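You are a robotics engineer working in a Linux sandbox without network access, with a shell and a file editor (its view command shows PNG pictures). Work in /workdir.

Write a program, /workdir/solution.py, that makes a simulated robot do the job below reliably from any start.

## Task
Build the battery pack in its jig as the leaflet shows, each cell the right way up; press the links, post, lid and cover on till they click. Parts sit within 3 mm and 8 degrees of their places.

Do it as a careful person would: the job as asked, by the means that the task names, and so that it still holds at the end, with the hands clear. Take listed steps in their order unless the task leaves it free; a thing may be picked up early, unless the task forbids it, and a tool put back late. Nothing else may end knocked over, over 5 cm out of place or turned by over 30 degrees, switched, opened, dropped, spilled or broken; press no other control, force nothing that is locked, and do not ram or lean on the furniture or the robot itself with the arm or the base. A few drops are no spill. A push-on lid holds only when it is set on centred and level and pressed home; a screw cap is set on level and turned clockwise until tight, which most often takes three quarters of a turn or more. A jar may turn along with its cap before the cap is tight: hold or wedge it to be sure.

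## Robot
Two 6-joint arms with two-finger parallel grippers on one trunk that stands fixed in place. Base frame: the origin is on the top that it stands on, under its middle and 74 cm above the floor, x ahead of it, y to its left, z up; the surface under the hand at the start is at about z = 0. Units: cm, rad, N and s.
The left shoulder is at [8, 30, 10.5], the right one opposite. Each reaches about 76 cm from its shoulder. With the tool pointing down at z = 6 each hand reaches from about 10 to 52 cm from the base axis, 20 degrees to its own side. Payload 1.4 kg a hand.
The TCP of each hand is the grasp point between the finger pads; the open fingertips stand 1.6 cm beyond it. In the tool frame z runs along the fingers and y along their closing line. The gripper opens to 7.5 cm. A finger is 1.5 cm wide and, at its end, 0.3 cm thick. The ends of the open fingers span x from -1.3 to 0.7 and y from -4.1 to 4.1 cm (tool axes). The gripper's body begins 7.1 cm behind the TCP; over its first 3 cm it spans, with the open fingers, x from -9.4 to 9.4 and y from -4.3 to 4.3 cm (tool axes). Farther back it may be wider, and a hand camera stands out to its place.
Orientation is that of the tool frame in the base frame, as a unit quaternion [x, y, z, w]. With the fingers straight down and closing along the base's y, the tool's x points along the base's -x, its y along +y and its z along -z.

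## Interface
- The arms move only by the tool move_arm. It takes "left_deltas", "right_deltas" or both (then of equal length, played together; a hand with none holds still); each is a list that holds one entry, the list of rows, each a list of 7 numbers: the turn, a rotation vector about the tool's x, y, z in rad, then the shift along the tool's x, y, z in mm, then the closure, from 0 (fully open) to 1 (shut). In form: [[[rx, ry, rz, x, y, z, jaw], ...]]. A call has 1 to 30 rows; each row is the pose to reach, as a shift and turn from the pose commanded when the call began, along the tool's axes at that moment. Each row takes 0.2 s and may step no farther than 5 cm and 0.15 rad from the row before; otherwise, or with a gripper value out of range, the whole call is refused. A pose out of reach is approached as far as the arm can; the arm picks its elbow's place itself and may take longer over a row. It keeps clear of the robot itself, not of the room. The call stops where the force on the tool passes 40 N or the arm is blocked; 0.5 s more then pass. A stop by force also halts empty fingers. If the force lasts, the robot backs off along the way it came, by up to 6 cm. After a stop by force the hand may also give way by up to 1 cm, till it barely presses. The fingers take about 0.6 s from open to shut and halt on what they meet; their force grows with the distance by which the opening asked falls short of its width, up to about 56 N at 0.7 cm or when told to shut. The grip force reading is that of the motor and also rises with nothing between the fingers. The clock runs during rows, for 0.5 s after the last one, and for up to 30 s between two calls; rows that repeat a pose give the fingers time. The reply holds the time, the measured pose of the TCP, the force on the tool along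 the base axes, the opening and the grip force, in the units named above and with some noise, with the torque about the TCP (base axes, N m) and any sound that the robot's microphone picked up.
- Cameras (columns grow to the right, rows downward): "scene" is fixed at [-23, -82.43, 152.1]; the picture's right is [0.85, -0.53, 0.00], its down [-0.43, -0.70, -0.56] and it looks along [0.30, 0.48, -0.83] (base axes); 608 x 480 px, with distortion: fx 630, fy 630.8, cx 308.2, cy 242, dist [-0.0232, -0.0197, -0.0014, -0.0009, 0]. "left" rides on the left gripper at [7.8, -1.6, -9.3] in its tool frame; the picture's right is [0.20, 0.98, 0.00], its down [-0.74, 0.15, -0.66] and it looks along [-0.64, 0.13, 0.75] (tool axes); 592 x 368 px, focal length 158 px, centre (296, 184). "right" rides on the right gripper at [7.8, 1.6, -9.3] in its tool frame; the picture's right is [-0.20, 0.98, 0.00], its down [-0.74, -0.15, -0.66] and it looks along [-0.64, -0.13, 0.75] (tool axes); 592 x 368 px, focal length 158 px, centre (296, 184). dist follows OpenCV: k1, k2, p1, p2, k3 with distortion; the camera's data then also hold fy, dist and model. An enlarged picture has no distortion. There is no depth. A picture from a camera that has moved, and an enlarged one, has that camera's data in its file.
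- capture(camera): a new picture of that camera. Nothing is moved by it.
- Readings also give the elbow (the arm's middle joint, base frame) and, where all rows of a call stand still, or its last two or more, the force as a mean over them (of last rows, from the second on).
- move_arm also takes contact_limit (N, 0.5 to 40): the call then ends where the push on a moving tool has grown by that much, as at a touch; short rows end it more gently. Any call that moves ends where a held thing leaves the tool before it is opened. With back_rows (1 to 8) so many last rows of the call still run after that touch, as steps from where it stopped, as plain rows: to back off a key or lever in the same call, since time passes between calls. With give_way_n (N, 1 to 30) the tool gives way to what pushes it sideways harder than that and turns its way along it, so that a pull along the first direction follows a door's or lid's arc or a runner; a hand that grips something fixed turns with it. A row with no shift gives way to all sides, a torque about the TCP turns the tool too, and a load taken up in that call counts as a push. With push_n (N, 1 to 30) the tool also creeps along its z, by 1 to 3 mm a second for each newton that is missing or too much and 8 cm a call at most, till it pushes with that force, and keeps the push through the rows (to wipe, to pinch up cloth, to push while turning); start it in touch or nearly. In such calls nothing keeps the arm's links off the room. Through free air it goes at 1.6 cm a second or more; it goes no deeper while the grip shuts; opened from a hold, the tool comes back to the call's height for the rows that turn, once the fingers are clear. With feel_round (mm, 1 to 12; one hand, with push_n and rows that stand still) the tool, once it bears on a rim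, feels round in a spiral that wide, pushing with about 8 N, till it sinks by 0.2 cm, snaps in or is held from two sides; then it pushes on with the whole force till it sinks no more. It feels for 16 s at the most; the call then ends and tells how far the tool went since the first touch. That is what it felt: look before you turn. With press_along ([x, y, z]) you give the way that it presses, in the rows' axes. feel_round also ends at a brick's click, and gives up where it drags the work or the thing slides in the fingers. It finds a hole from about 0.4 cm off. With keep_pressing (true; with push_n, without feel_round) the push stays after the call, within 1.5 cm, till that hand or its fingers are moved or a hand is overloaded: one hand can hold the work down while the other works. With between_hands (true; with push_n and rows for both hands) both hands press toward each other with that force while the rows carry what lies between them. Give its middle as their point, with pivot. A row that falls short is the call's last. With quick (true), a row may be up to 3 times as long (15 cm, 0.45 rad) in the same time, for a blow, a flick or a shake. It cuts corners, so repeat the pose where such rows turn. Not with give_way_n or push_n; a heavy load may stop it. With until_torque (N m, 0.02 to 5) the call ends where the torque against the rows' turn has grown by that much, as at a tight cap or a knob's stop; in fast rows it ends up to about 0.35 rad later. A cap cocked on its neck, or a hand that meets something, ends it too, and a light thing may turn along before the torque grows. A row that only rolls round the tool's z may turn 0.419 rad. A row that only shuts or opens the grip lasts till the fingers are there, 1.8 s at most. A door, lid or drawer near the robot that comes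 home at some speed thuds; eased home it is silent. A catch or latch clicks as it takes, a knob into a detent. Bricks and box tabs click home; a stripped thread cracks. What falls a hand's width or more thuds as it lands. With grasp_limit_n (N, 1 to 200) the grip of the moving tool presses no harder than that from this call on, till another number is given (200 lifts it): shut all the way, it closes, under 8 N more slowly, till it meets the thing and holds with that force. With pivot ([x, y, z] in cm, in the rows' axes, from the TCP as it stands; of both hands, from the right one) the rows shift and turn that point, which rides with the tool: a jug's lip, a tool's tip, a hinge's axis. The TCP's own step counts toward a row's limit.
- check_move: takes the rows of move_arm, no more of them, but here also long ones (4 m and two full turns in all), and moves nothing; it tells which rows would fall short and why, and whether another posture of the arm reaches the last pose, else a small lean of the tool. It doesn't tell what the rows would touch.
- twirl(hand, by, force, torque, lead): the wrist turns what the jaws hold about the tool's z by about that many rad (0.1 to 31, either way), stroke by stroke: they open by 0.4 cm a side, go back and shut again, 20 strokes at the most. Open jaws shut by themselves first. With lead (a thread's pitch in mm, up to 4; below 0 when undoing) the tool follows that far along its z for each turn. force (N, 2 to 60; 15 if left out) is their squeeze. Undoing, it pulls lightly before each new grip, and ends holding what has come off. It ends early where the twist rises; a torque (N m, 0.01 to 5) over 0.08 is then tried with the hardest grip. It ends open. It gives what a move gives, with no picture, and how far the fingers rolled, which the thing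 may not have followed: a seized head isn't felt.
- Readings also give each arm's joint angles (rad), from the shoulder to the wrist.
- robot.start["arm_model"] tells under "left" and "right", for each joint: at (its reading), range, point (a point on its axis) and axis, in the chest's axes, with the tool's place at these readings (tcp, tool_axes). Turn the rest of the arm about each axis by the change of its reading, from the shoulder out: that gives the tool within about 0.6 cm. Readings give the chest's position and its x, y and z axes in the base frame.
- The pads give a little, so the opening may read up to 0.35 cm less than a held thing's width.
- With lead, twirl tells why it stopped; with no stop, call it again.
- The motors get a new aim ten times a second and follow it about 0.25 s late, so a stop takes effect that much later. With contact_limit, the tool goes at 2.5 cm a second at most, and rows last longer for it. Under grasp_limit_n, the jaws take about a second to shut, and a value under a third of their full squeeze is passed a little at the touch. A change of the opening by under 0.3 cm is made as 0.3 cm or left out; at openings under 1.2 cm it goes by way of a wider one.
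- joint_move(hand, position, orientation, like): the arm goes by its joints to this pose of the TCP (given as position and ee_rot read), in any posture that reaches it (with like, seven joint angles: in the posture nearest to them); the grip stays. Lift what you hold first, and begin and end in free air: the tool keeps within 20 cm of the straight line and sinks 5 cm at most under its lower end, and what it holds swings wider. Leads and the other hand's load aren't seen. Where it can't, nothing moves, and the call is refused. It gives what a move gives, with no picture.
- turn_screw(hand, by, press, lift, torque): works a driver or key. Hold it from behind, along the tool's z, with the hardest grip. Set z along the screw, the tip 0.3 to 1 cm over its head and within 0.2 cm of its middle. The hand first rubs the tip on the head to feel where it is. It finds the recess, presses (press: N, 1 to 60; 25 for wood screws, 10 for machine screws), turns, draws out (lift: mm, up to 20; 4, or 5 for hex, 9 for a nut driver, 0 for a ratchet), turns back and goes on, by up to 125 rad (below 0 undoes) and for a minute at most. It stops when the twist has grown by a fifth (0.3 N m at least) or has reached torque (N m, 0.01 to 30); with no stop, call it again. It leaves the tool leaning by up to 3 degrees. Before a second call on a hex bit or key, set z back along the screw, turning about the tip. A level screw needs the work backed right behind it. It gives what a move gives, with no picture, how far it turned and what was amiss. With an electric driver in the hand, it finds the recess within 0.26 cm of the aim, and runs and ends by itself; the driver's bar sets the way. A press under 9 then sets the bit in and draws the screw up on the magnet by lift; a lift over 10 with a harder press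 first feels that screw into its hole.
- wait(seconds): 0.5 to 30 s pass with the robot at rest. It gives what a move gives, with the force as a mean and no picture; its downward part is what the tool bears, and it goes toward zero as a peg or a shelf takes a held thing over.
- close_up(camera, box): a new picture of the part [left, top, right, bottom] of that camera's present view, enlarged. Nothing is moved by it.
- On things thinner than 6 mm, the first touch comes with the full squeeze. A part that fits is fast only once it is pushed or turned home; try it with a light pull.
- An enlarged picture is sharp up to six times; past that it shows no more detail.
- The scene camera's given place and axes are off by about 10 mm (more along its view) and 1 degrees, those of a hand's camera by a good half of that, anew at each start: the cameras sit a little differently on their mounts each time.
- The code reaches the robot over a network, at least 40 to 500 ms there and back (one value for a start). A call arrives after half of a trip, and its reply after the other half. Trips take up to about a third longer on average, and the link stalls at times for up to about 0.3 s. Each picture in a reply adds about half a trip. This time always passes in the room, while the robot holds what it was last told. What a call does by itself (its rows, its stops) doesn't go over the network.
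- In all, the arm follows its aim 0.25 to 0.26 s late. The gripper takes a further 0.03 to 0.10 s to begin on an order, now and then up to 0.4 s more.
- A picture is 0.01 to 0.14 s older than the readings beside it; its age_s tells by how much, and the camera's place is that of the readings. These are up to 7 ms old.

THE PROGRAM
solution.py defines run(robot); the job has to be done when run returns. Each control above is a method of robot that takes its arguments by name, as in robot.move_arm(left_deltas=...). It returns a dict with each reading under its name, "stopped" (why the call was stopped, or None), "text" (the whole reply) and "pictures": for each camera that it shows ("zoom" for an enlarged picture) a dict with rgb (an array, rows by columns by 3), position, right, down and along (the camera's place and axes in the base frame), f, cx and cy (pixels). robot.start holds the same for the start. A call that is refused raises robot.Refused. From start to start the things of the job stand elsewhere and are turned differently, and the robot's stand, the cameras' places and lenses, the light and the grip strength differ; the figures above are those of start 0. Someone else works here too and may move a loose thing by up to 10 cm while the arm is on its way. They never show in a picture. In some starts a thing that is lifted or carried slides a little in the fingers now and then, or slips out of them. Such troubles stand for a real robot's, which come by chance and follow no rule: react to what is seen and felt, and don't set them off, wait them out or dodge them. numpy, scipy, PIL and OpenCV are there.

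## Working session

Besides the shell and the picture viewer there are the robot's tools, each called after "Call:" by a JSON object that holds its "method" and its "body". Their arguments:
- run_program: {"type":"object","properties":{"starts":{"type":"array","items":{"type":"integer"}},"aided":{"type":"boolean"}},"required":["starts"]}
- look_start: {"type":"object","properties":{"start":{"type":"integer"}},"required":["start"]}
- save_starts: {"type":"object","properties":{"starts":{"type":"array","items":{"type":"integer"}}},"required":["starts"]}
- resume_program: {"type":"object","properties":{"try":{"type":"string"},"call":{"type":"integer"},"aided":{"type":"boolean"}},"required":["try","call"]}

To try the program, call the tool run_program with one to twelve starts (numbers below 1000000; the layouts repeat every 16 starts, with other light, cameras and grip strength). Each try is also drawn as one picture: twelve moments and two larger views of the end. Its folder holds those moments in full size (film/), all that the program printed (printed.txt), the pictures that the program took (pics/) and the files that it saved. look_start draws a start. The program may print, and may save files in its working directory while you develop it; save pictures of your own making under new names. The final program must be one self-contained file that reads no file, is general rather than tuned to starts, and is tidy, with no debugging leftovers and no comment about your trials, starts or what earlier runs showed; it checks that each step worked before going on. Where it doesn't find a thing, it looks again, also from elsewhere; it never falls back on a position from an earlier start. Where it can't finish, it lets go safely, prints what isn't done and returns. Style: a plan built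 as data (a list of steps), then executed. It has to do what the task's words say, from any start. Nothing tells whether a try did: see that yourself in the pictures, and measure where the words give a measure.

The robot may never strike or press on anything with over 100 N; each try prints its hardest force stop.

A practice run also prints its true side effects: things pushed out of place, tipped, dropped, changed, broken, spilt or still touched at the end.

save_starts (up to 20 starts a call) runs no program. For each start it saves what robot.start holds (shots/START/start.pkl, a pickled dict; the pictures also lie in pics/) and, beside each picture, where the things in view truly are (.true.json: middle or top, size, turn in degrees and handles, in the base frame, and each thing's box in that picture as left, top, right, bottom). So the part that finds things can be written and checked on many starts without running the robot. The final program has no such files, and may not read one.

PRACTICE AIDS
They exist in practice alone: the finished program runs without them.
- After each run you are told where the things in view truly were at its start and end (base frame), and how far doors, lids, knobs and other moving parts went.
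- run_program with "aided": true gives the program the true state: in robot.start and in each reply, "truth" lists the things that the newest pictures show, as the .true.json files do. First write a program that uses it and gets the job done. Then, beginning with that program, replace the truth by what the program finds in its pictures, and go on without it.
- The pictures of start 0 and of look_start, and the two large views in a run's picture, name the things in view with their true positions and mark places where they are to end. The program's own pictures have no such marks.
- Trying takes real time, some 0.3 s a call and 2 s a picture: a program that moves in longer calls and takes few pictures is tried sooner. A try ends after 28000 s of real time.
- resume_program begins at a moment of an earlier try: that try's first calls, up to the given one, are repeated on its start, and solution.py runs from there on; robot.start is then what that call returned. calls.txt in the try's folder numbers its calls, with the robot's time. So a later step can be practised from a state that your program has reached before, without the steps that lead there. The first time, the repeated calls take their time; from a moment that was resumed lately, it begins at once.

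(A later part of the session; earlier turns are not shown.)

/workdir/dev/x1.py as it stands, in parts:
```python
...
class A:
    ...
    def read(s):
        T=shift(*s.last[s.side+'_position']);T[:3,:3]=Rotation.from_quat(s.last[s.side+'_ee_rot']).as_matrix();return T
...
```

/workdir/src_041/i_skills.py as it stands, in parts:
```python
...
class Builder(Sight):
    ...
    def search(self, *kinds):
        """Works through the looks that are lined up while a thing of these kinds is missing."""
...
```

```bash
cd /workdir; cat > tmp/t7.py <<'E'
import glob,re,numpy as np,collections
S=collections.defaultdict(list)
for f in sorted(glob.glob('runs/03[3-6]_*/out.txt')+glob.glob('runs/04[01]_*/out.txt')):
    L=open(f).read().split('\n');last=None
    for i,l in enumerate(L):
        if l.startswith('NEXT_MOVE') and 'final True' in l: last=l
        m=re.match(r'EASE (link|post|lid|cover) (\S+) in',l)
        if m:
            k=i+1;F=[];click=False
            while L[k].startswith('  P') or L[k].startswith('TEXT'):
                if L[k].startswith('  P'):
                    F.append([float(x) for x in re.search(r'F \[([^\]]*)\]',L[k]).group(1).split()])
                    if 'click' in L[k] or 'snap' in L[k]: click=True;break
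                k+=1
            pre=any('click' in x for x in L[i-3:i])
            tilt=int(re.search(r'tilt (\d+)',last).group(1))
            if not pre and click:
                F=np.array(F);j=np.linalg.norm(F,axis=1).argmax();S[m.group(1),min(tilt//15*15,45)].append((len(F),np.hypot(*F[j,:2]),F[j,2]))
            elif pre: S[m.group(1),'early'].append((0,0,0))
for k in sorted(S,key=str):
    a=np.array(S[k]);print(k,len(a),'steps',np.percentile(a[:,0],[0,50,100]),'lat',np.round(np.percentile(a[:,1],[0,50,90,100])),'vert',np.percentile(a[:,2],[0,50,90,100]))
E
python3 tmp/t7.py; grep -A16 "EASE post" runs/041_start1623/out.txt | cut -c1-150;  grep -B6 -A16 "EASE cover" runs/036_start115/out.txt | cut -c1-150
```

```text
('cover', 0) 31 steps [3. 5. 6.] lat [0. 1. 2. 2.] vert [14. 16. 18. 19.]
('cover', 15) 25 steps [5. 6. 7.] lat [ 0.  1.  2. 10.] vert [13. 16. 17. 17.]
('cover', 30) 4 steps [ 6.  7. 10.] lat [12. 14. 17. 17.] vert [18.  21.  22.4 23. ]
('lid', 0) 44 steps [3. 4. 6.] lat [1. 3. 4. 7.] vert [ 9. 12. 17. 19.]
('lid', 15) 17 steps [3. 3. 4.] lat [1. 2. 3. 4.] vert [ 8.  11.  15.4 17. ]
('link', 0) 199 steps [3. 5. 6.] lat [0. 2. 3. 5.] vert [12. 16. 18. 19.]
('link', 15) 34 steps [4. 4. 7.] lat [0. 2. 7. 8.] vert [13. 16. 18. 19.]
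('link', 30) 11 steps [3. 4. 7.] lat [ 4.  6. 11. 13.] vert [13. 16. 18. 22.]
('post', 0) 11 steps [3. 4. 4.] lat [1. 2. 2. 2.] vert [14. 17. 18. 19.]
('post', 45) 50 steps [5. 7. 8.] lat [10. 14. 16. 17.] vert [14. 16. 18. 19.]
EASE post 0.39 in
  P r t954.4 n1 [28.16  5.37  8.84] off [-0.47  0.49  7.01] c F [ 2. -1.  4.] g2.51 
  P r t955.6 n2 [28.15  5.48  8.79] off [-0.63  1.62 12.55] c F [ 0. -3.  4.] g2.51 
  P r t956.7 n2 [28.13  5.44  8.69] off [-0.78  1.22 17.58] c F [-1. -3.  6.] g2.51 
  P r t957.8 n2 [28.17  5.41  8.62] off [-0.42  0.92 22.89] c F [-2. -7.  8.] g2.51 
  P r t959.0 n2 [28.18  5.39  8.55] off [-0.25  0.64 28.17] c F [ -2. -10.  12.] g2.51 
  P r t960.1 n2 [28.21  5.37  8.48] off [ 0.03  0.5  33.41] c F [ -2. -12.  14.] g2.51 
  P r t961.2 n2 [28.18  5.5   8.34] off [-0.31  1.76 38.08] c F [ -4. -14.  14.] g2.51  heard: snap
  P r t963.1 n6 [28.16  5.46  8.67] off [-0.14 -0.38  3.3 ] c F [ 1. -1. -0.] g2.51 
  P r t964.6 n1 [28.17  5.46  8.66] off [-0.04 -0.39  3.2 ] c F [-0. -0.  0.] g3.19 
  P r t966.3 n5 [28.16  5.55 12.1 ] off [-0.13  0.93  4.32] w F [-0. -0. -1.] g3.19 
  P r t967.2 n1 [28.25  5.52 15.01] off [ 0.9  -0.37  2.84] w F [-1. -1. -2.] g3.19 
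  M 225 r link e0.89 p0.89 OK (29.73 2.56 5.05 y-86.1 t0.6) step [ 0.15  0.28  0.07 -1.15  0.39  1.11]
  M 226 r link e0.00 p0.00 -- (27.45 -3.12 4.96 y-86.9 t0.2) step [-0.  0. -0.  0.  0.  0.]
  M 227 r link e0.81 p0.97 OK (27.11 2.26 4.97 y-86.4 t0.2) step [-0.18  0.09 -0.04 -0.02  0.01 -0.01]
  M 228 r link e0.00 p0.00 -- (30.06 -2.92 4.96 y-86.5 t0.7) step [0. 0. 0. 0. 0. 0.]
  M 229 r base e0.00 p0.11 -- (28.51 1.02 0.35 y-86.4 t0.2) step [-0.1  -0.06 -0.02 -0.02 -0.09 -0.09]
  P l t922.4 n1 [25.23  7.66 11.78] off [-0.25  0.33 -2.63] w F [-0. -0. -0.] g2.46 
  P l t923.1 n1 [25.2   7.67 11.86] off [-0.53  0.5  -1.78] w F [-0. -0. -0.] g2.46 
  P l t923.9 n1 [25.25  7.69 11.92] off [-0.03  0.69 -1.14] w F [-0.  2. -1.] g2.46 
  P l t925.2 n4 [25.27  7.6  11.31] off [ 0.13 -0.22  1.88] w F [ 0. -0.  1.] g2.46 
  P l t926.6 n4 [25.29  7.68 10.64] off [0.38 0.6  1.23] w F [-0.  0.  0.] g2.46 
  P l t927.6 n2 [25.28  7.66 10.08] off [0.26 0.38 0.72] w F [-1. -2.  1.] g2.46 
EASE cover 0.42 in
  P l t928.7 n2 [25.33  7.68  9.81] off [0.78 0.54 7.52] c F [-1. -1.  2.] g2.46 
  P l t929.7 n2 [25.39  7.72  9.75] off [ 1.38  0.93 12.94] c F [-3. -0.  4.] g2.46 
  P l t930.6 n2 [25.41  7.75  9.7 ] off [ 1.58  1.31 18.47] c F [-6.  0.  8.] g2.46 
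  P l t931.6 n2 [25.37  7.75  9.67] off [ 1.1   1.28 24.09] c F [-6.  2. 11.] g2.46 
  P l t932.6 n2 [25.37  7.74  9.58] off [ 1.14  1.14 29.24] c F [-10.   2.  14.] g2.46 
  P l t933.5 n2 [25.38  7.72  9.5 ] off [ 1.27  1.   34.39] c F [-13.   3.  17.] g2.46 
  P l t934.5 n2 [25.43  7.72  9.46] off [ 1.79  0.93 40.06] c F [-14.   3.  17.] g2.46 
  P l t935.5 n2 [25.58  7.74  9.44] off [ 3.29  1.17 45.84] c F [-15.   4.  19.] g2.46 
  P l t936.5 n2 [25.78  7.75  9.43] off [ 5.27  1.23 51.67] c F [-16.   6.  22.] g2.46 
  P l t937.5 n2 [25.94  7.78  9.29] off [ 6.87  1.58 56.35] c F [-16.   6.  23.] g2.46  heard: snap
  P l t940.0 n10 [25.91  7.82  9.74] off [-0.33  0.35  4.46] c F [-4. -2.  2.] g2.46 
  P l t941.3 n1 [25.97  7.7   9.75] off [ 0.29 -0.81  4.52] c F [-1. -1. -0.] g3.16 
  P l t942.9 n5 [26.    7.67 12.97] off [ 0.26 -0.3   2.25] w F [-0.  1. -1.] g3.16 
  P l t943.7 n1 [26.09  7.51 15.8 ] off [ 0.92 -1.63  1.59] w F [-0. -1. -2.] g3.16 
  M 250 l lid e0.99 p0.94 OK (27.10 2.55 2.90 y-79.1 t0.5) step [ 0.11 -0.06  0.25 -0.35  2.    1.07]
  M 251 l cover e1.00 p0.95 OK (25.95 7.74 7.71 y-79.1 t0.5) step [-0.12  0.09  0.23  0.14  0.23  0.21]
```

View /workdir/runs/042_start1647/film.png

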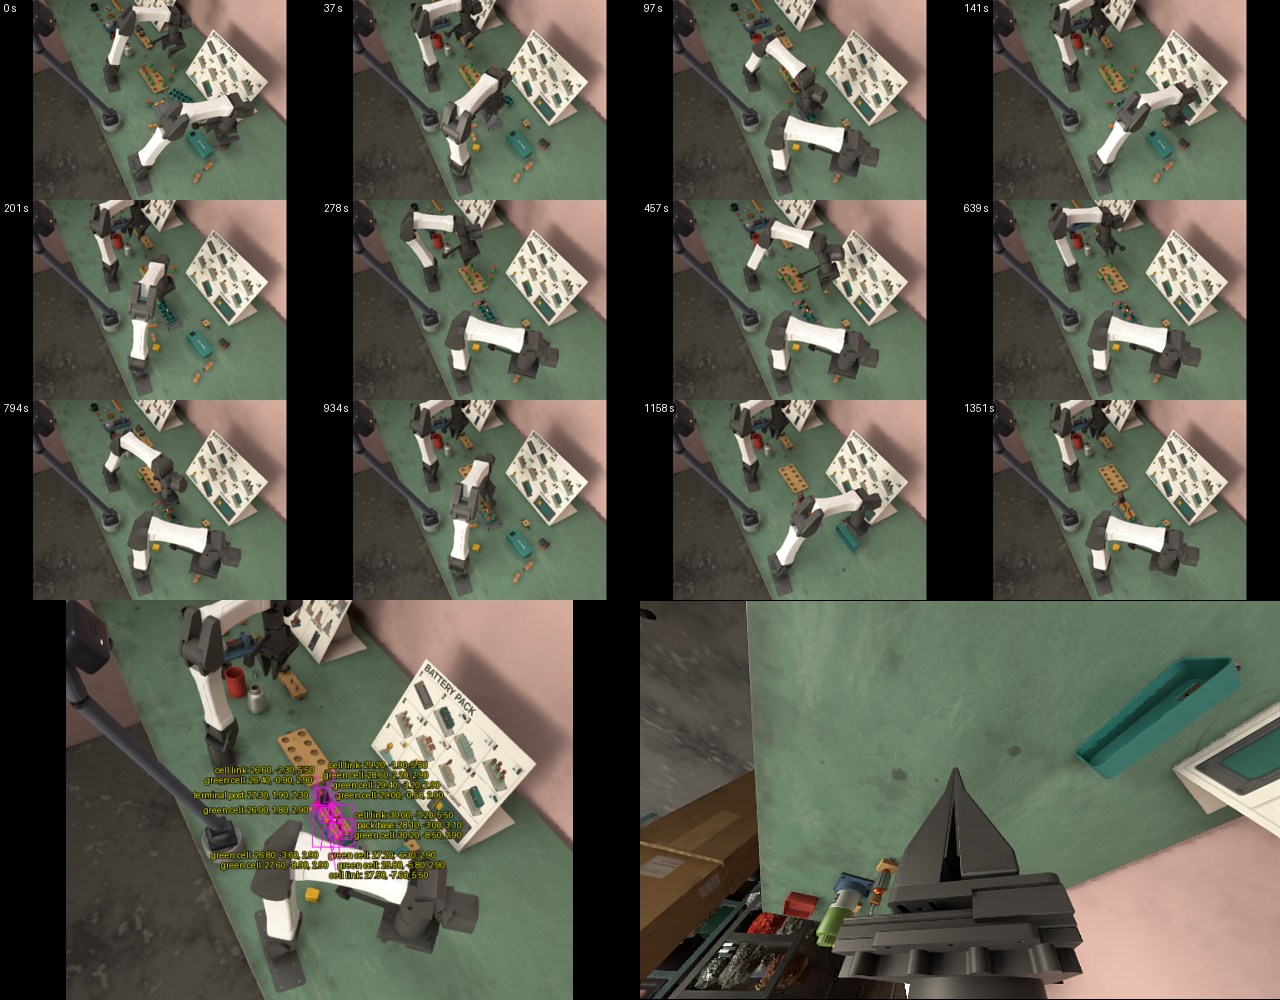

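```bash
cd /workdir && wc -l src/*.py && cat src/a_geometry.py src/b_shapes.py src/c_parts.py
```

```text
  149 src/a_geometry.py
  137 src/b_shapes.py
  176 src/c_parts.py
  195 src/d_vision.py
  239 src/e_arm.py
  336 src/f_sight.py
  123 src/g_ground.py
  222 src/h_planner.py
  354 src/i_skills.py
   34 src/j_plan.py
 1965 total
"""Builds the battery pack in its jig.

The hand cameras find the parts by colour and measure them by fitting edge
models. One Kalman filter holds the poses of the parts together with the errors
of both arms. A planner picks arm and grasp for each step of PLAN, with a stop on
the table where a part has to be turned or handed on. Units: cm, rad, N.
"""
import contextlib
import copy
import itertools
import math
from dataclasses import dataclass

import cv2
import numpy as np
from scipy.spatial.transform import Rotation

cv2.setNumThreads(1)
PI = math.pi
X, Y, Z = range(3)
EYE = np.eye(4)


class Trouble(Exception):
    """A move did not go as it should."""


class Hopeless(Exception):
    """The job cannot be finished."""


# ---------------------------------------------------------------- geometry

def spin(axis, angle):
    """Turns about X, Y or Z as 4x4 poses, for one angle or an array of them."""
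    angle = np.asarray(angle, float)
    pose = np.tile(EYE, angle.shape + (1, 1))
    i, j = (axis + 1) % 3, (axis + 2) % 3
    pose[..., i, i] = pose[..., j, j] = np.cos(angle)
    pose[..., j, i] = np.sin(angle)
    pose[..., i, j] = -pose[..., j, i]
    return pose


def shift(x=0.0, y=0.0, z=0.0):
    way = np.stack(np.broadcast_arrays(x, y, z), -1)
    pose = np.tile(EYE, way.shape[:-1] + (1, 1))
    pose[..., :3, 3] = way
    return pose


def inverse(pose):
    return np.linalg.inv(pose)


def nudge(step):
    """The pose for a rotation vector and a shift, given as six numbers."""
    step = np.array(step, float)
    pose = shift(*np.moveaxis(step[..., 3:], -1, 0))
    turns = Rotation.from_rotvec(step[..., :3].reshape(-1, 3)).as_matrix()
    pose[..., :3, :3] = turns.reshape(pose[..., :3, :3].shape)
    return pose


def offset(first, second):
    """The six numbers that nudge one pose into another, in the axes of the first."""
    step = inverse(first) @ second
    turns = Rotation.from_matrix(step[..., :3, :3].reshape(-1, 3, 3)).as_rotvec()
    return np.concatenate([turns.reshape(step[..., :3, 3].shape), step[..., :3, 3]], -1)


def carry(pose, points):
    return points @ np.swapaxes(pose[..., :3, :3], -1, -2) + pose[..., None, :3, 3]


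def length(vectors):
    return np.linalg.norm(vectors, axis=-1)


def unit(vectors):
    return vectors / np.maximum(length(vectors), 1e-12)[..., None]


def grid(*axes):
    return np.stack(np.meshgrid(*axes, indexing="ij"), -1).reshape(-1, len(axes))


# ---------------------------------------------------------------- kinematics

SIDES = {"left": 1, "right": -1}
DOWN = spin(Y, PI)
UPPER_ARM, FOREARM, WRIST, CRANK = 26.4, 25.22, 7.4, 0.2402
TCP = shift(4.4, 0, 16.63)
LOWEST = np.array([-1.75, -1.2, 0.45, -1.536, -1.536, -2.059])
HIGHEST = np.array([1.75, 2.0, 2.9, 1.536, 1.536, 2.059])
FULL_GAP = 7.5


def shoulder(side):
    return shift(6, 30 * SIDES[side], 10.5)


def camera_mount(side):
    sign = SIDES[side]
    return shift(7.78, -1.61 * sign, -9.28) @ spin(Z, PI / 2 - 0.2043 * sign) @ spin(X, -0.7163)


def links(side, joints):
    """Poses of the elbow, the wrist's two joints and the tool."""
    q = np.moveaxis(joints, -1, 0)
    elbow = shoulder(side) @ spin(Z, q[0]) @ shift(2) @ spin(Y, q[1] - PI / 2) @ shift(UPPER_ARM)
    pitch = elbow @ spin(Y, q[2] - CRANK) @ shift(FOREARM)
    wrist = pitch @ spin(Y, q[3] + CRANK) @ shift(WRIST)
    tool = wrist @ spin(Y, -PI / 2) @ spin(X, q[4]) @ spin(Z, q[5]) @ DOWN @ TCP
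    return elbow, pitch, wrist, tool


def forward(side, joints):
    return links(side, joints)[-1]


def backward(side, tool):
    """Joint angles for tool poses; out of reach, the elbow comes out below its range."""
    wrist = inverse(shoulder(side)) @ tool @ inverse(TCP)
    heading = np.arctan2(wrist[..., 1, 3], wrist[..., 0, 3])
    wrist = spin(Z, -heading) @ wrist
    along = wrist[..., :3, 2]
    slope = np.arctan2(along[..., 0], -along[..., 2]) - PI / 2
    out = wrist[..., 0, 3] - 2 - WRIST * np.cos(slope)
    up = wrist[..., 2, 3] - WRIST * np.sin(slope)
    span = np.clip(np.hypot(out, up), 3, UPPER_ARM + FOREARM - 1e-6)
    aim = np.arctan2(up, out)
    upper = aim + np.arccos((span ** 2 + UPPER_ARM ** 2 - FOREARM ** 2) / (2 * span * UPPER_ARM))
    lower = aim - np.arccos((span ** 2 + FOREARM ** 2 - UPPER_ARM ** 2) / (2 * span * FOREARM))
    swing = np.arcsin(np.clip(along[..., 1], -1, 1))
    rest = spin(X, -swing) @ spin(Y, slope + PI / 2) @ wrist @ DOWN
    roll = np.arctan2(rest[..., 1, 0], rest[..., 0, 0])
    return np.stack([heading, PI / 2 - upper, CRANK + upper - lower, lower - slope - CRANK, swing, roll], -1)


def joint_room(joints):
    """How far the nearest joint is from the end of its range."""
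    return np.minimum(joints - LOWEST, HIGHEST - joints).min(-1)


def over_table(side, heading, radius, height, roll=0.0, tilt=0.0):
    """A tool pose given round the arm's own axis; headings count toward the robot's middle."""
    foot = shift(*shoulder(side)[:2, 3]) @ spin(Z, -SIDES[side] * heading)
    return foot @ shift(radius, 0, height) @ spin(Y, -tilt) @ spin(Z, -SIDES[side] * roll) @ DOWN


# ---------------------------------------------------------------- shapes

def slab(size_x, size_y, radius, levels, x=0.0, y=0.0):
    """Outlines of a rounded box, one for each level (height, inset)."""
    arc = (np.arange(4)[:, None] + np.linspace(0, 1, 5)).ravel() * PI / 2
    corners = np.repeat([[1, 1], [-1, 1], [-1, -1], [1, -1]], 5, 0) * [size_x / 2 - radius, size_y / 2 - radius]
    return np.array([np.c_[corners + [x, y] + (radius - inset) * np.c_[np.cos(arc), np.sin(arc)], np.full(20, z)]
                     for z, inset in levels])


def rod(radius, levels, x=0.0, y=0.0, sides=32):
    arc = (np.arange(sides) + 0.5) * 2 * PI / sides
    ring = np.c_[np.cos(arc), np.sin(arc)] * 1.003
    return np.array([np.c_[[x, y] + (radius - inset) * ring, np.full(sides, z)] for z, inset in levels])


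def block(*levels):
    """Rectangular outlines, one for each level (x0, x1, y0, y1, height)."""
    return np.array([[[x1, y1, z], [x0, y1, z], [x0, y0, z], [x1, y0, z]] for x0, x1, y0, y1, z in levels], float)


def box(x0, x1, y0, y1, *heights):
    return block(*[(x0, x1, y0, y1, z) for z in heights])


def plain(*heights):
    return [(z, 0.0) for z in heights]


def facing(outline):
    centred = outline - outline.mean(0)
    return unit(np.cross(centred, np.roll(centred, -1, 0)).sum(0))


@dataclass
class Solid:
    """A convex body through a stack of outlines; without foot or top, that outline draws no edge."""
    paint: str
    outlines: np.ndarray
    creases: bool = False
    foot: bool = True
    top: bool = True

    def __post_init__(self):
        here, ahead = self.outlines, np.roll(self.outlines, -1, 1)
        self.walls = unit(np.cross(ahead[:-1] - here[:-1] + ahead[1:] - here[1:], here[1:] - here[:-1]))
        self.up = facing(here[0])
        self.normals = np.r_[self.walls.reshape(-1, 3), [-self.up, self.up]]
        self.depths = (self.normals * np.r_[here[:-1].reshape(-1, 3), here[[0, -1], 0]]).sum(1)
        self.corners = here.reshape(-1, 3)

    def edges(self):
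        """Rows of start, end, the normals on both sides, and whether it shows as a crease."""
        here, ahead = self.outlines, np.roll(self.outlines, -1, 1)
        cap = np.tile(self.up, (1, here.shape[1], 1))
        faces = np.concatenate([-cap, self.walls, cap])
        level = np.dstack([here, ahead, faces[:-1], faces[1:]])[1 - self.foot:len(here) - 1 + self.top]
        rising = np.dstack([here[:-1], here[1:], np.roll(self.walls, 1, 1), self.walls])
        rows = np.concatenate([level, rising]).reshape(-1, 12)
        return np.c_[rows, ((rows[:, 6:9] * rows[:, 9:]).sum(1) < 0.87) & self.creases]

    def triangles(self):
        here, ahead = self.outlines, np.roll(self.outlines, -1, 1)
        hubs = np.broadcast_to(here.mean(1, keepdims=True), here.shape)
        sets = [(here[:-1], ahead[:-1], ahead[1:]), (here[:-1], ahead[1:], here[1:]),
                (hubs[0], ahead[0], here[0]), (hubs[-1], here[-1], ahead[-1])]
        return np.concatenate([np.stack(corners, -2).reshape(-1, 3, 3) for corners in sets])

    def contains(self, points, margin=0.0):
        return (points @ self.normals.T < self.depths + margin).all(-1)

    def hides(self, points, eye, margin):
        room = self.depths + margin - points @ self.normals.T
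        rate = (eye - points) @ self.normals.T
        with np.errstate(all="ignore"):
            reach = room / rate
        enter, leave = np.where(rate < 0, reach, -1).max(1), np.where(rate > 0, reach, 1).min(1)
        return (enter < leave) & (leave * length(eye - points) > 0.03)


@dataclass
class Mark:
    """A flat convex patch: a label, or the mouth of a hole."""
    paint: str
    outline: np.ndarray

    def __post_init__(self):
        self.outline = self.outline.reshape(-1, 3)
        self.up = facing(self.outline)

    def edges(self):
        ups = np.tile(self.up, (len(self.outline), 2))
        return np.c_[self.outline, np.roll(self.outline, -1, 0), ups, np.ones(len(ups))]

    def covers(self, points):
        inward = np.cross(self.up, np.roll(self.outline, -1, 0) - self.outline)
        inside = (points @ inward.T > (inward * self.outline).sum(1)).all(1)
        return inside & (np.abs((points - self.outline[0]) @ self.up) < 0.1)


def scatter(triangles, count):
    """Evenly spread points on triangles, with their normals, triangle numbers and area each."""
    across = np.cross(triangles[:, 1] - triangles[:, 0], triangles[:, 2] - triangles[:, 0])
    total = np.cumsum(length(across) / 2)
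    index = np.searchsorted(total, (np.arange(count) + 0.5) / count * total[-1])
    u, v = np.sqrt(np.arange(count) * 0.7548777 % 1), np.arange(count) * 0.5698403 % 1
    points = np.einsum("kn,nkj->nj", [1 - u, u * (1 - v), u * v], triangles[index])
    return points, unit(across)[index], index, total[-1] / count


class Shape:
    """What a thing looks like: its edges, and spots of paint all over its surface."""

    def __init__(self, *pieces):
        self.solids = [piece for piece in pieces if isinstance(piece, Solid)]
        self.edges = np.concatenate([piece.edges() for piece in pieces])
        self.corners = np.concatenate([solid.corners for solid in self.solids])
        self.middle = (self.corners.min(0) + self.corners.max(0)) / 2
        self.radius = length(self.corners - self.middle).max()
        triangles = [solid.triangles() for solid in self.solids]
        spots, normals, index, self.spot_area = scatter(np.concatenate(triangles), int(300 + 130 * self.radius))
        paints = np.repeat([solid.paint for solid in self.solids], [len(t) for t in triangles]).astype(object)[index]
        for piece in pieces:
            if isinstance(piece, Mark):
                paints[piece.covers(spots)] = piece.paint
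        shown = ~np.any([solid.contains(spots + 0.02 * normals) for solid in self.solids], 0) & (paints != "any")
        self.spots, self.normals, self.paints = spots[shown], normals[shown], paints[shown]

    def hides(self, points, eye, margin=-0.015):
        """Which points this shape hides from the eye, all in its own axes."""
        near = length(np.cross(unit(points - eye), self.middle - eye)) < self.radius + 1
        hidden = np.zeros(len(points), bool)
        if near.any():
            hidden[near] = np.any([solid.hides(points[near], eye, margin) for solid in self.solids], 0)
        return hidden


# ---------------------------------------------------------------- the parts

HOLES = [((column - 2) * 2.7, row * 1.3) for column in range(5) for row in (1, -1)]
LINK_FINS = [(-1.35, 1.3), (-1.35, -1.3), (4.05, 1.3), (4.05, -1.3)]
POST_FIN, SENSOR_HOLE = (-5.4, 0.0), (1.35, 0.0)
POCKETS = [(4.2 * column, y) for column in range(-2, 3) for y in (-2.7, 2.7)]


def base_shape():
    fin = block((-0.125, 0.125, -0.5, 0.5, 3.0), (-0.125, 0.125, -0.5, 0.5, 5.2), (-0.075, 0.075, -0.45, 0.45, 5.4))
    fins = [shift(*at) for at in LINK_FINS] + [shift(*POST_FIN) @ spin(Z, PI / 2)]
    labels = [spin(Z, turn) @ shift(2.484 * k, -2.8) @ spin(X, PI / 2) for k in range(-2, 3) for turn in (0, PI)]
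    return Shape(Solid("teal", slab(13.9, 5.6, 0.92, plain(0.16, 2.47)), creases=True),
                 Solid("teal", slab(13.5, 5.2, 0.7, plain(2.47, 3.0)), creases=True, foot=False),
                 Solid("yellow", box(-7.7, -6.85, -0.7, 0.7, 0.2, 2.0), creases=True),
                 *[Solid("teal", carry(pose, fin), foot=False) for pose in fins],
                 *[Mark("teal", rod(1.162, plain(2.96), *at)) for at in HOLES],
                 Mark("teal", rod(0.442, plain(2.96), *SENSOR_HOLE)),
                 *[Mark("any", carry(pose, box(-1, 1, 1.28, 2.07, 0))) for pose in labels])


def jig_shape():
    def rail(paint, turn, start, end, inner):
        levels = [(start, end, inner + cut, inner + 0.81, z) for cut, z in ((0, 0.4), (0, 1.2), (0.2, 1.4))]
        return Solid(paint, carry(spin(Z, turn), block(*levels)), creases=True)
    return Shape(Solid("steel", slab(19.55, 8.77, 0.48, plain(0.23, 0.36))), Solid("any", box(-1, 1, -1, 1, 0, 0.23)),
                 rail("steel", 0, -6, 6, 2.855), rail("steel", PI, -6, 6, 2.855), rail("steel", -PI / 2, -2.8, 2.8, 7),
                 rail("yellow", PI / 2, 0.8, 2.8, 7), rail("yellow", PI / 2, -2.8, -0.8, 7),
                 *[Solid("any", rod(0.48, plain(0.5, 0.8), x, y, sides=6)) for x in (-8.9, 8.9) for y in (-3.41, 3.41)])


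def rack_shape():
    return Shape(Solid("wood", slab(20.8, 9.2, 0.42, plain(0, 1.25)), creases=True),
                 *[Solid("any", box(x - 0.8, x + 0.8, -0.88, 0.88, 0, 0.15)) for x in (-11.2, 11.2)],
                 *[Mark("any", rod(1.195, plain(1.25), *at)) for at in POCKETS])


def stand_shape():
    return Shape(Solid("wood", slab(3.22, 3.22, 0.42, plain(0, 1.45)), creases=True),
                 Solid("metal", box(-3.2, 3.2, -0.88, 0.88, 0, 0.12)), Mark("any", rod(0.477, plain(1.45))),
                 *[Solid("any", rod(0.47, plain(0.22, 0.55), x, sides=6)) for x in (-2.5, 2.5)])


def sensor_shape():
    return Shape(Solid("shiny", rod(0.4, [(0, 0.08), (0.08, 0), (2.9, 0)]), creases=True),
                 Solid("white", rod(0.4, [(2.9, 0), (4.12, 0), (4.2, 0.08)]), foot=False))


def cell_shape():
    return Shape(Solid("green", rod(1.12, [(0, 0.05), (0.05, 0), (3.38, 0)]), top=False),
                 Solid("red", rod(1.122, plain(3.38, 4.1)), creases=True),
                 Solid("green", rod(1.12, [(4.1, 0), (4.23, 0), (4.28, 0.08)]), foot=False),
                 Mark("red", rod(0.977, plain(4.29))), Mark("metal", rod(0.49, plain(4.29))),
                 Mark("metal", rod(0.94, plain(0))[:, ::-1]))


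def link_shape():
    return Shape(Solid("orange", slab(4.4, 1.6, 0.5, [(0, 0), (0.9, 0), (0.94, 0.04)])),
                 Mark("any", box(-0.156, 0.156, -0.537, 0.537, 0.94)),
                 *[Mark("metal", box(x - 0.796, x + 0.796, -0.398, 0.398, 0.98)) for x in (-1.2, 1.2)])


def post_shape():
    contacts = [spin(Z, turn) @ shift(y=-1.3) @ spin(X, PI / 2) for turn in (0, PI)]
    return Shape(Solid("black", slab(2.02, 2.59, 0.34, [(1.0, 0), (4.39, 0), (4.6, 0.21)]), foot=False),
                 Solid("black", slab(1.78, 3.42, 0.13, plain(0, 0.97), y=0.48)),
                 Solid("red", slab(1.78, 0.97, 0.15, plain(0, 0.95), y=-1.7)),
                 Mark("red", box(-0.745, 0.745, -1.02, -0.075, 4.6)),
                 *[Mark("any", carry(pose, box(-0.45, 0.45, 2.69, 4.21, 0))) for pose in contacts])


def lid_shape():
    return Shape(Solid("teal", slab(14.1, 5.75, 0.93, [(0, 0), (3.45, 0), (3.6, 0.15)])),
                 Mark("hole", box(-6.46, -4.38, -1.32, 1.32, 3.6)))


def cover_shape():
    return Shape(Solid("yellow", slab(2.53, 3.13, 0.53, [(0, 0), (2.08, 0), (2.2, 0.12)])))


def finger_solids(gap, root=-4.0):
    """Both fingers at this opening, in the tool's axes, from the tips back to the given z."""
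    tip, waist = np.array([-0.58, 0.65, 0, 0.285, 1.6]), np.array([-2.85, 0.7, 0.06, 0.73, -1.14])
    back = waist + np.array([0.9, -0.035, -0.067, -0.38, 1]) * (root - waist[4])
    solids = []
    for outlines, top in ((block(back, waist), False), (block(waist, tip), True)):
        outlines = outlines + [0, gap / 2, 0]
        solids += [Solid("black", side, foot=False, top=top) for side in (outlines, outlines[:, ::-1] * [1, -1, 1])]
    return solids


GRIPPER_BODY = Solid("black", box(-9.4, 0.9, -4.3, 4.3, -12.0, -6.9))


@dataclass
class Grasp:
    """Where the tool stands in a part's own axes, how wide the part is there, and how poor a hold it is."""
    pose: np.ndarray
    width: float
    cost: float


def grasps(width, turns, pads, leans, upside_down=False):
    """Grasps across the part's y, turned about its z, with the pads at (x, z, cost), leaning by some degrees."""
    flip = spin(Y, PI) if upside_down else EYE
    tool = DOWN @ shift(z=-1.0)
    return [Grasp(spin(Z, turn) @ shift(x, 0, z) @ flip @ spin(Y, math.radians(lean)) @ tool, width, cost)
            for turn in turns for x, z, cost in pads for lean in leans]


def fan(degrees, step):
    return np.arange(-degrees, degrees + 1, step)


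@dataclass(eq=False)
class Kind:
    """A sort of thing: the paints that give it away, the ways it rests on a table, the turns about its z that
    leave it the same, and the grasps that hold it. The first few rests (parks) will do for setting it down."""
    name: str
    shape: Shape
    clues: tuple = ()
    count: int = 1
    rests: tuple = (EYE,)
    twins: int = 1
    grasps: tuple = ()
    parks: int = 1

    def __post_init__(self):
        self.paint, self.round = self.shape.solids[0].paint, self.twins > 2
        self.twins = spin(Z, np.arange(self.twins) * 2 * PI / self.twins)
        rests = np.array(self.rests)
        corners = carry(rests, self.shape.corners)
        middles = carry(rests, self.shape.middle[None])[:, 0]
        self.rests = shift(-middles[:, X], -middles[:, Y], -corners[..., Z].min(1)) @ rests
        self.lies = np.concatenate([self.turned(rest) for rest in self.rests])
        fingers = {width: Shape(*finger_solids(width + 0.4)).spots for width in {grasp.width for grasp in self.grasps}}
        self.grasps = [grasp for grasp in self.grasps if not any(
            solid.contains(carry(grasp.pose, fingers[grasp.width]), 0.15).any() for solid in self.shape.solids)]

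    def turned(self, rest):
        """A rest at each heading that looks different, in steps of 30 degrees."""
        count = math.ceil(12 / len(self.twins)) if abs(rest[Z, Z]) > 0.5 else 12
        return spin(Z, np.arange(count) * PI / 6) @ rest


BOTH, ACROSS = (0, PI), (PI / 2, -PI / 2)
FLIPPED, ON_SIDES = spin(Y, PI), (spin(Y, PI / 2), spin(Y, -PI / 2))
JIG = Kind("jig", jig_shape(), ("steel",))
RACK = Kind("rack", rack_shape(), ("wood",), twins=2)
STAND = Kind("sensor stand", stand_shape(), ("wood",), twins=2)
BASE = Kind("base", base_shape(), ("teal",), grasps=grasps(
    5.6, BOTH, [(x, z, abs(x) / 4 + z - 2) for x in fan(4, 2) for z in (2.0, 2.3)], fan(30, 10)))
LID = Kind("lid", lid_shape(), ("teal",), grasps=grasps(
    5.75, BOTH, [(x, 2.2, abs(x) / 3) for x in fan(4, 2)], fan(30, 10)))
COVER = Kind("cover", cover_shape(), ("yellow",), twins=2, grasps=(
    grasps(3.13, [0], [(0, 1.3, 0)], fan(40, 10)) + grasps(2.53, [PI / 2], [(0, 1.3, 0)], fan(40, 10))))
LINK = Kind("link", link_shape(), ("orange", "wood"), count=4, twins=2, grasps=(
    grasps(1.6, [0], [(0, 1.0, 0), (0, 1.12, 0.8)], fan(45, 5))
    + grasps(4.4, [PI / 2], [(0, 1.0, 1.0), (0, 1.12, 1.8)], fan(40, 10))))
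STEEP = np.array([40, 45, 50, 55, 60, 70, 80, 90, 100, 110, 120, 130])
POST = Kind("post", post_shape(), ("black",), rests=(EYE, *ON_SIDES), parks=3, grasps=(
    grasps(2.6, BOTH, [(0, 3.3, 0)], fan(30, 10)) + grasps(2.0, ACROSS, [(0, 3.3, 0)], fan(30, 10))
    + [grasp for side in (1, -1) for grasp in grasps(2.6, BOTH, [(0.25 * side, 3.4, 0.2)], side * STEEP)
       + grasps(4.4, BOTH, [(0.25 * side, 0.5, 1.0)], side * STEEP[4:])]))
CELL_RESTS = (EYE, FLIPPED, ON_SIDES[0])
CELL = Kind("cell", cell_shape(), ("green", "red"), count=10, rests=CELL_RESTS, twins=36, parks=2, grasps=(
    grasps(2.2, [0], [(0, 3.7, 0)], fan(60, 6)) + grasps(2.2, [0], [(0, 0.6, 0)], fan(60, 6), upside_down=True)
    + grasps(2.2, [0], [(0.38, 3.7, 0.8)], range(0, 49, 6))
    + grasps(2.2, [0], [(-0.38, 0.6, 0.8)], range(0, 49, 6), upside_down=True)
    + grasps(2.2, [0], [(0, 2.15, 0), (0, 0.9, 0.5), (0, 3.4, 0.5)], (-105, -90, -75, 75, 90, 105))))
SENSOR = Kind("sensor", sensor_shape(), ("white",), rests=(EYE, ON_SIDES[0]), twins=36, grasps=(
    grasps(0.8, [0], [(0, 3.5, 0)], fan(30, 6))
    + [grasp for side in (1, -1) for grasp in grasps(0.8, [0], [(0.45 * side, 3.5, 1.0)], side * STEEP[:5])]))
KINDS = (JIG, RACK, BASE, LID, STAND, COVER, LINK, POST, CELL, SENSOR)
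```

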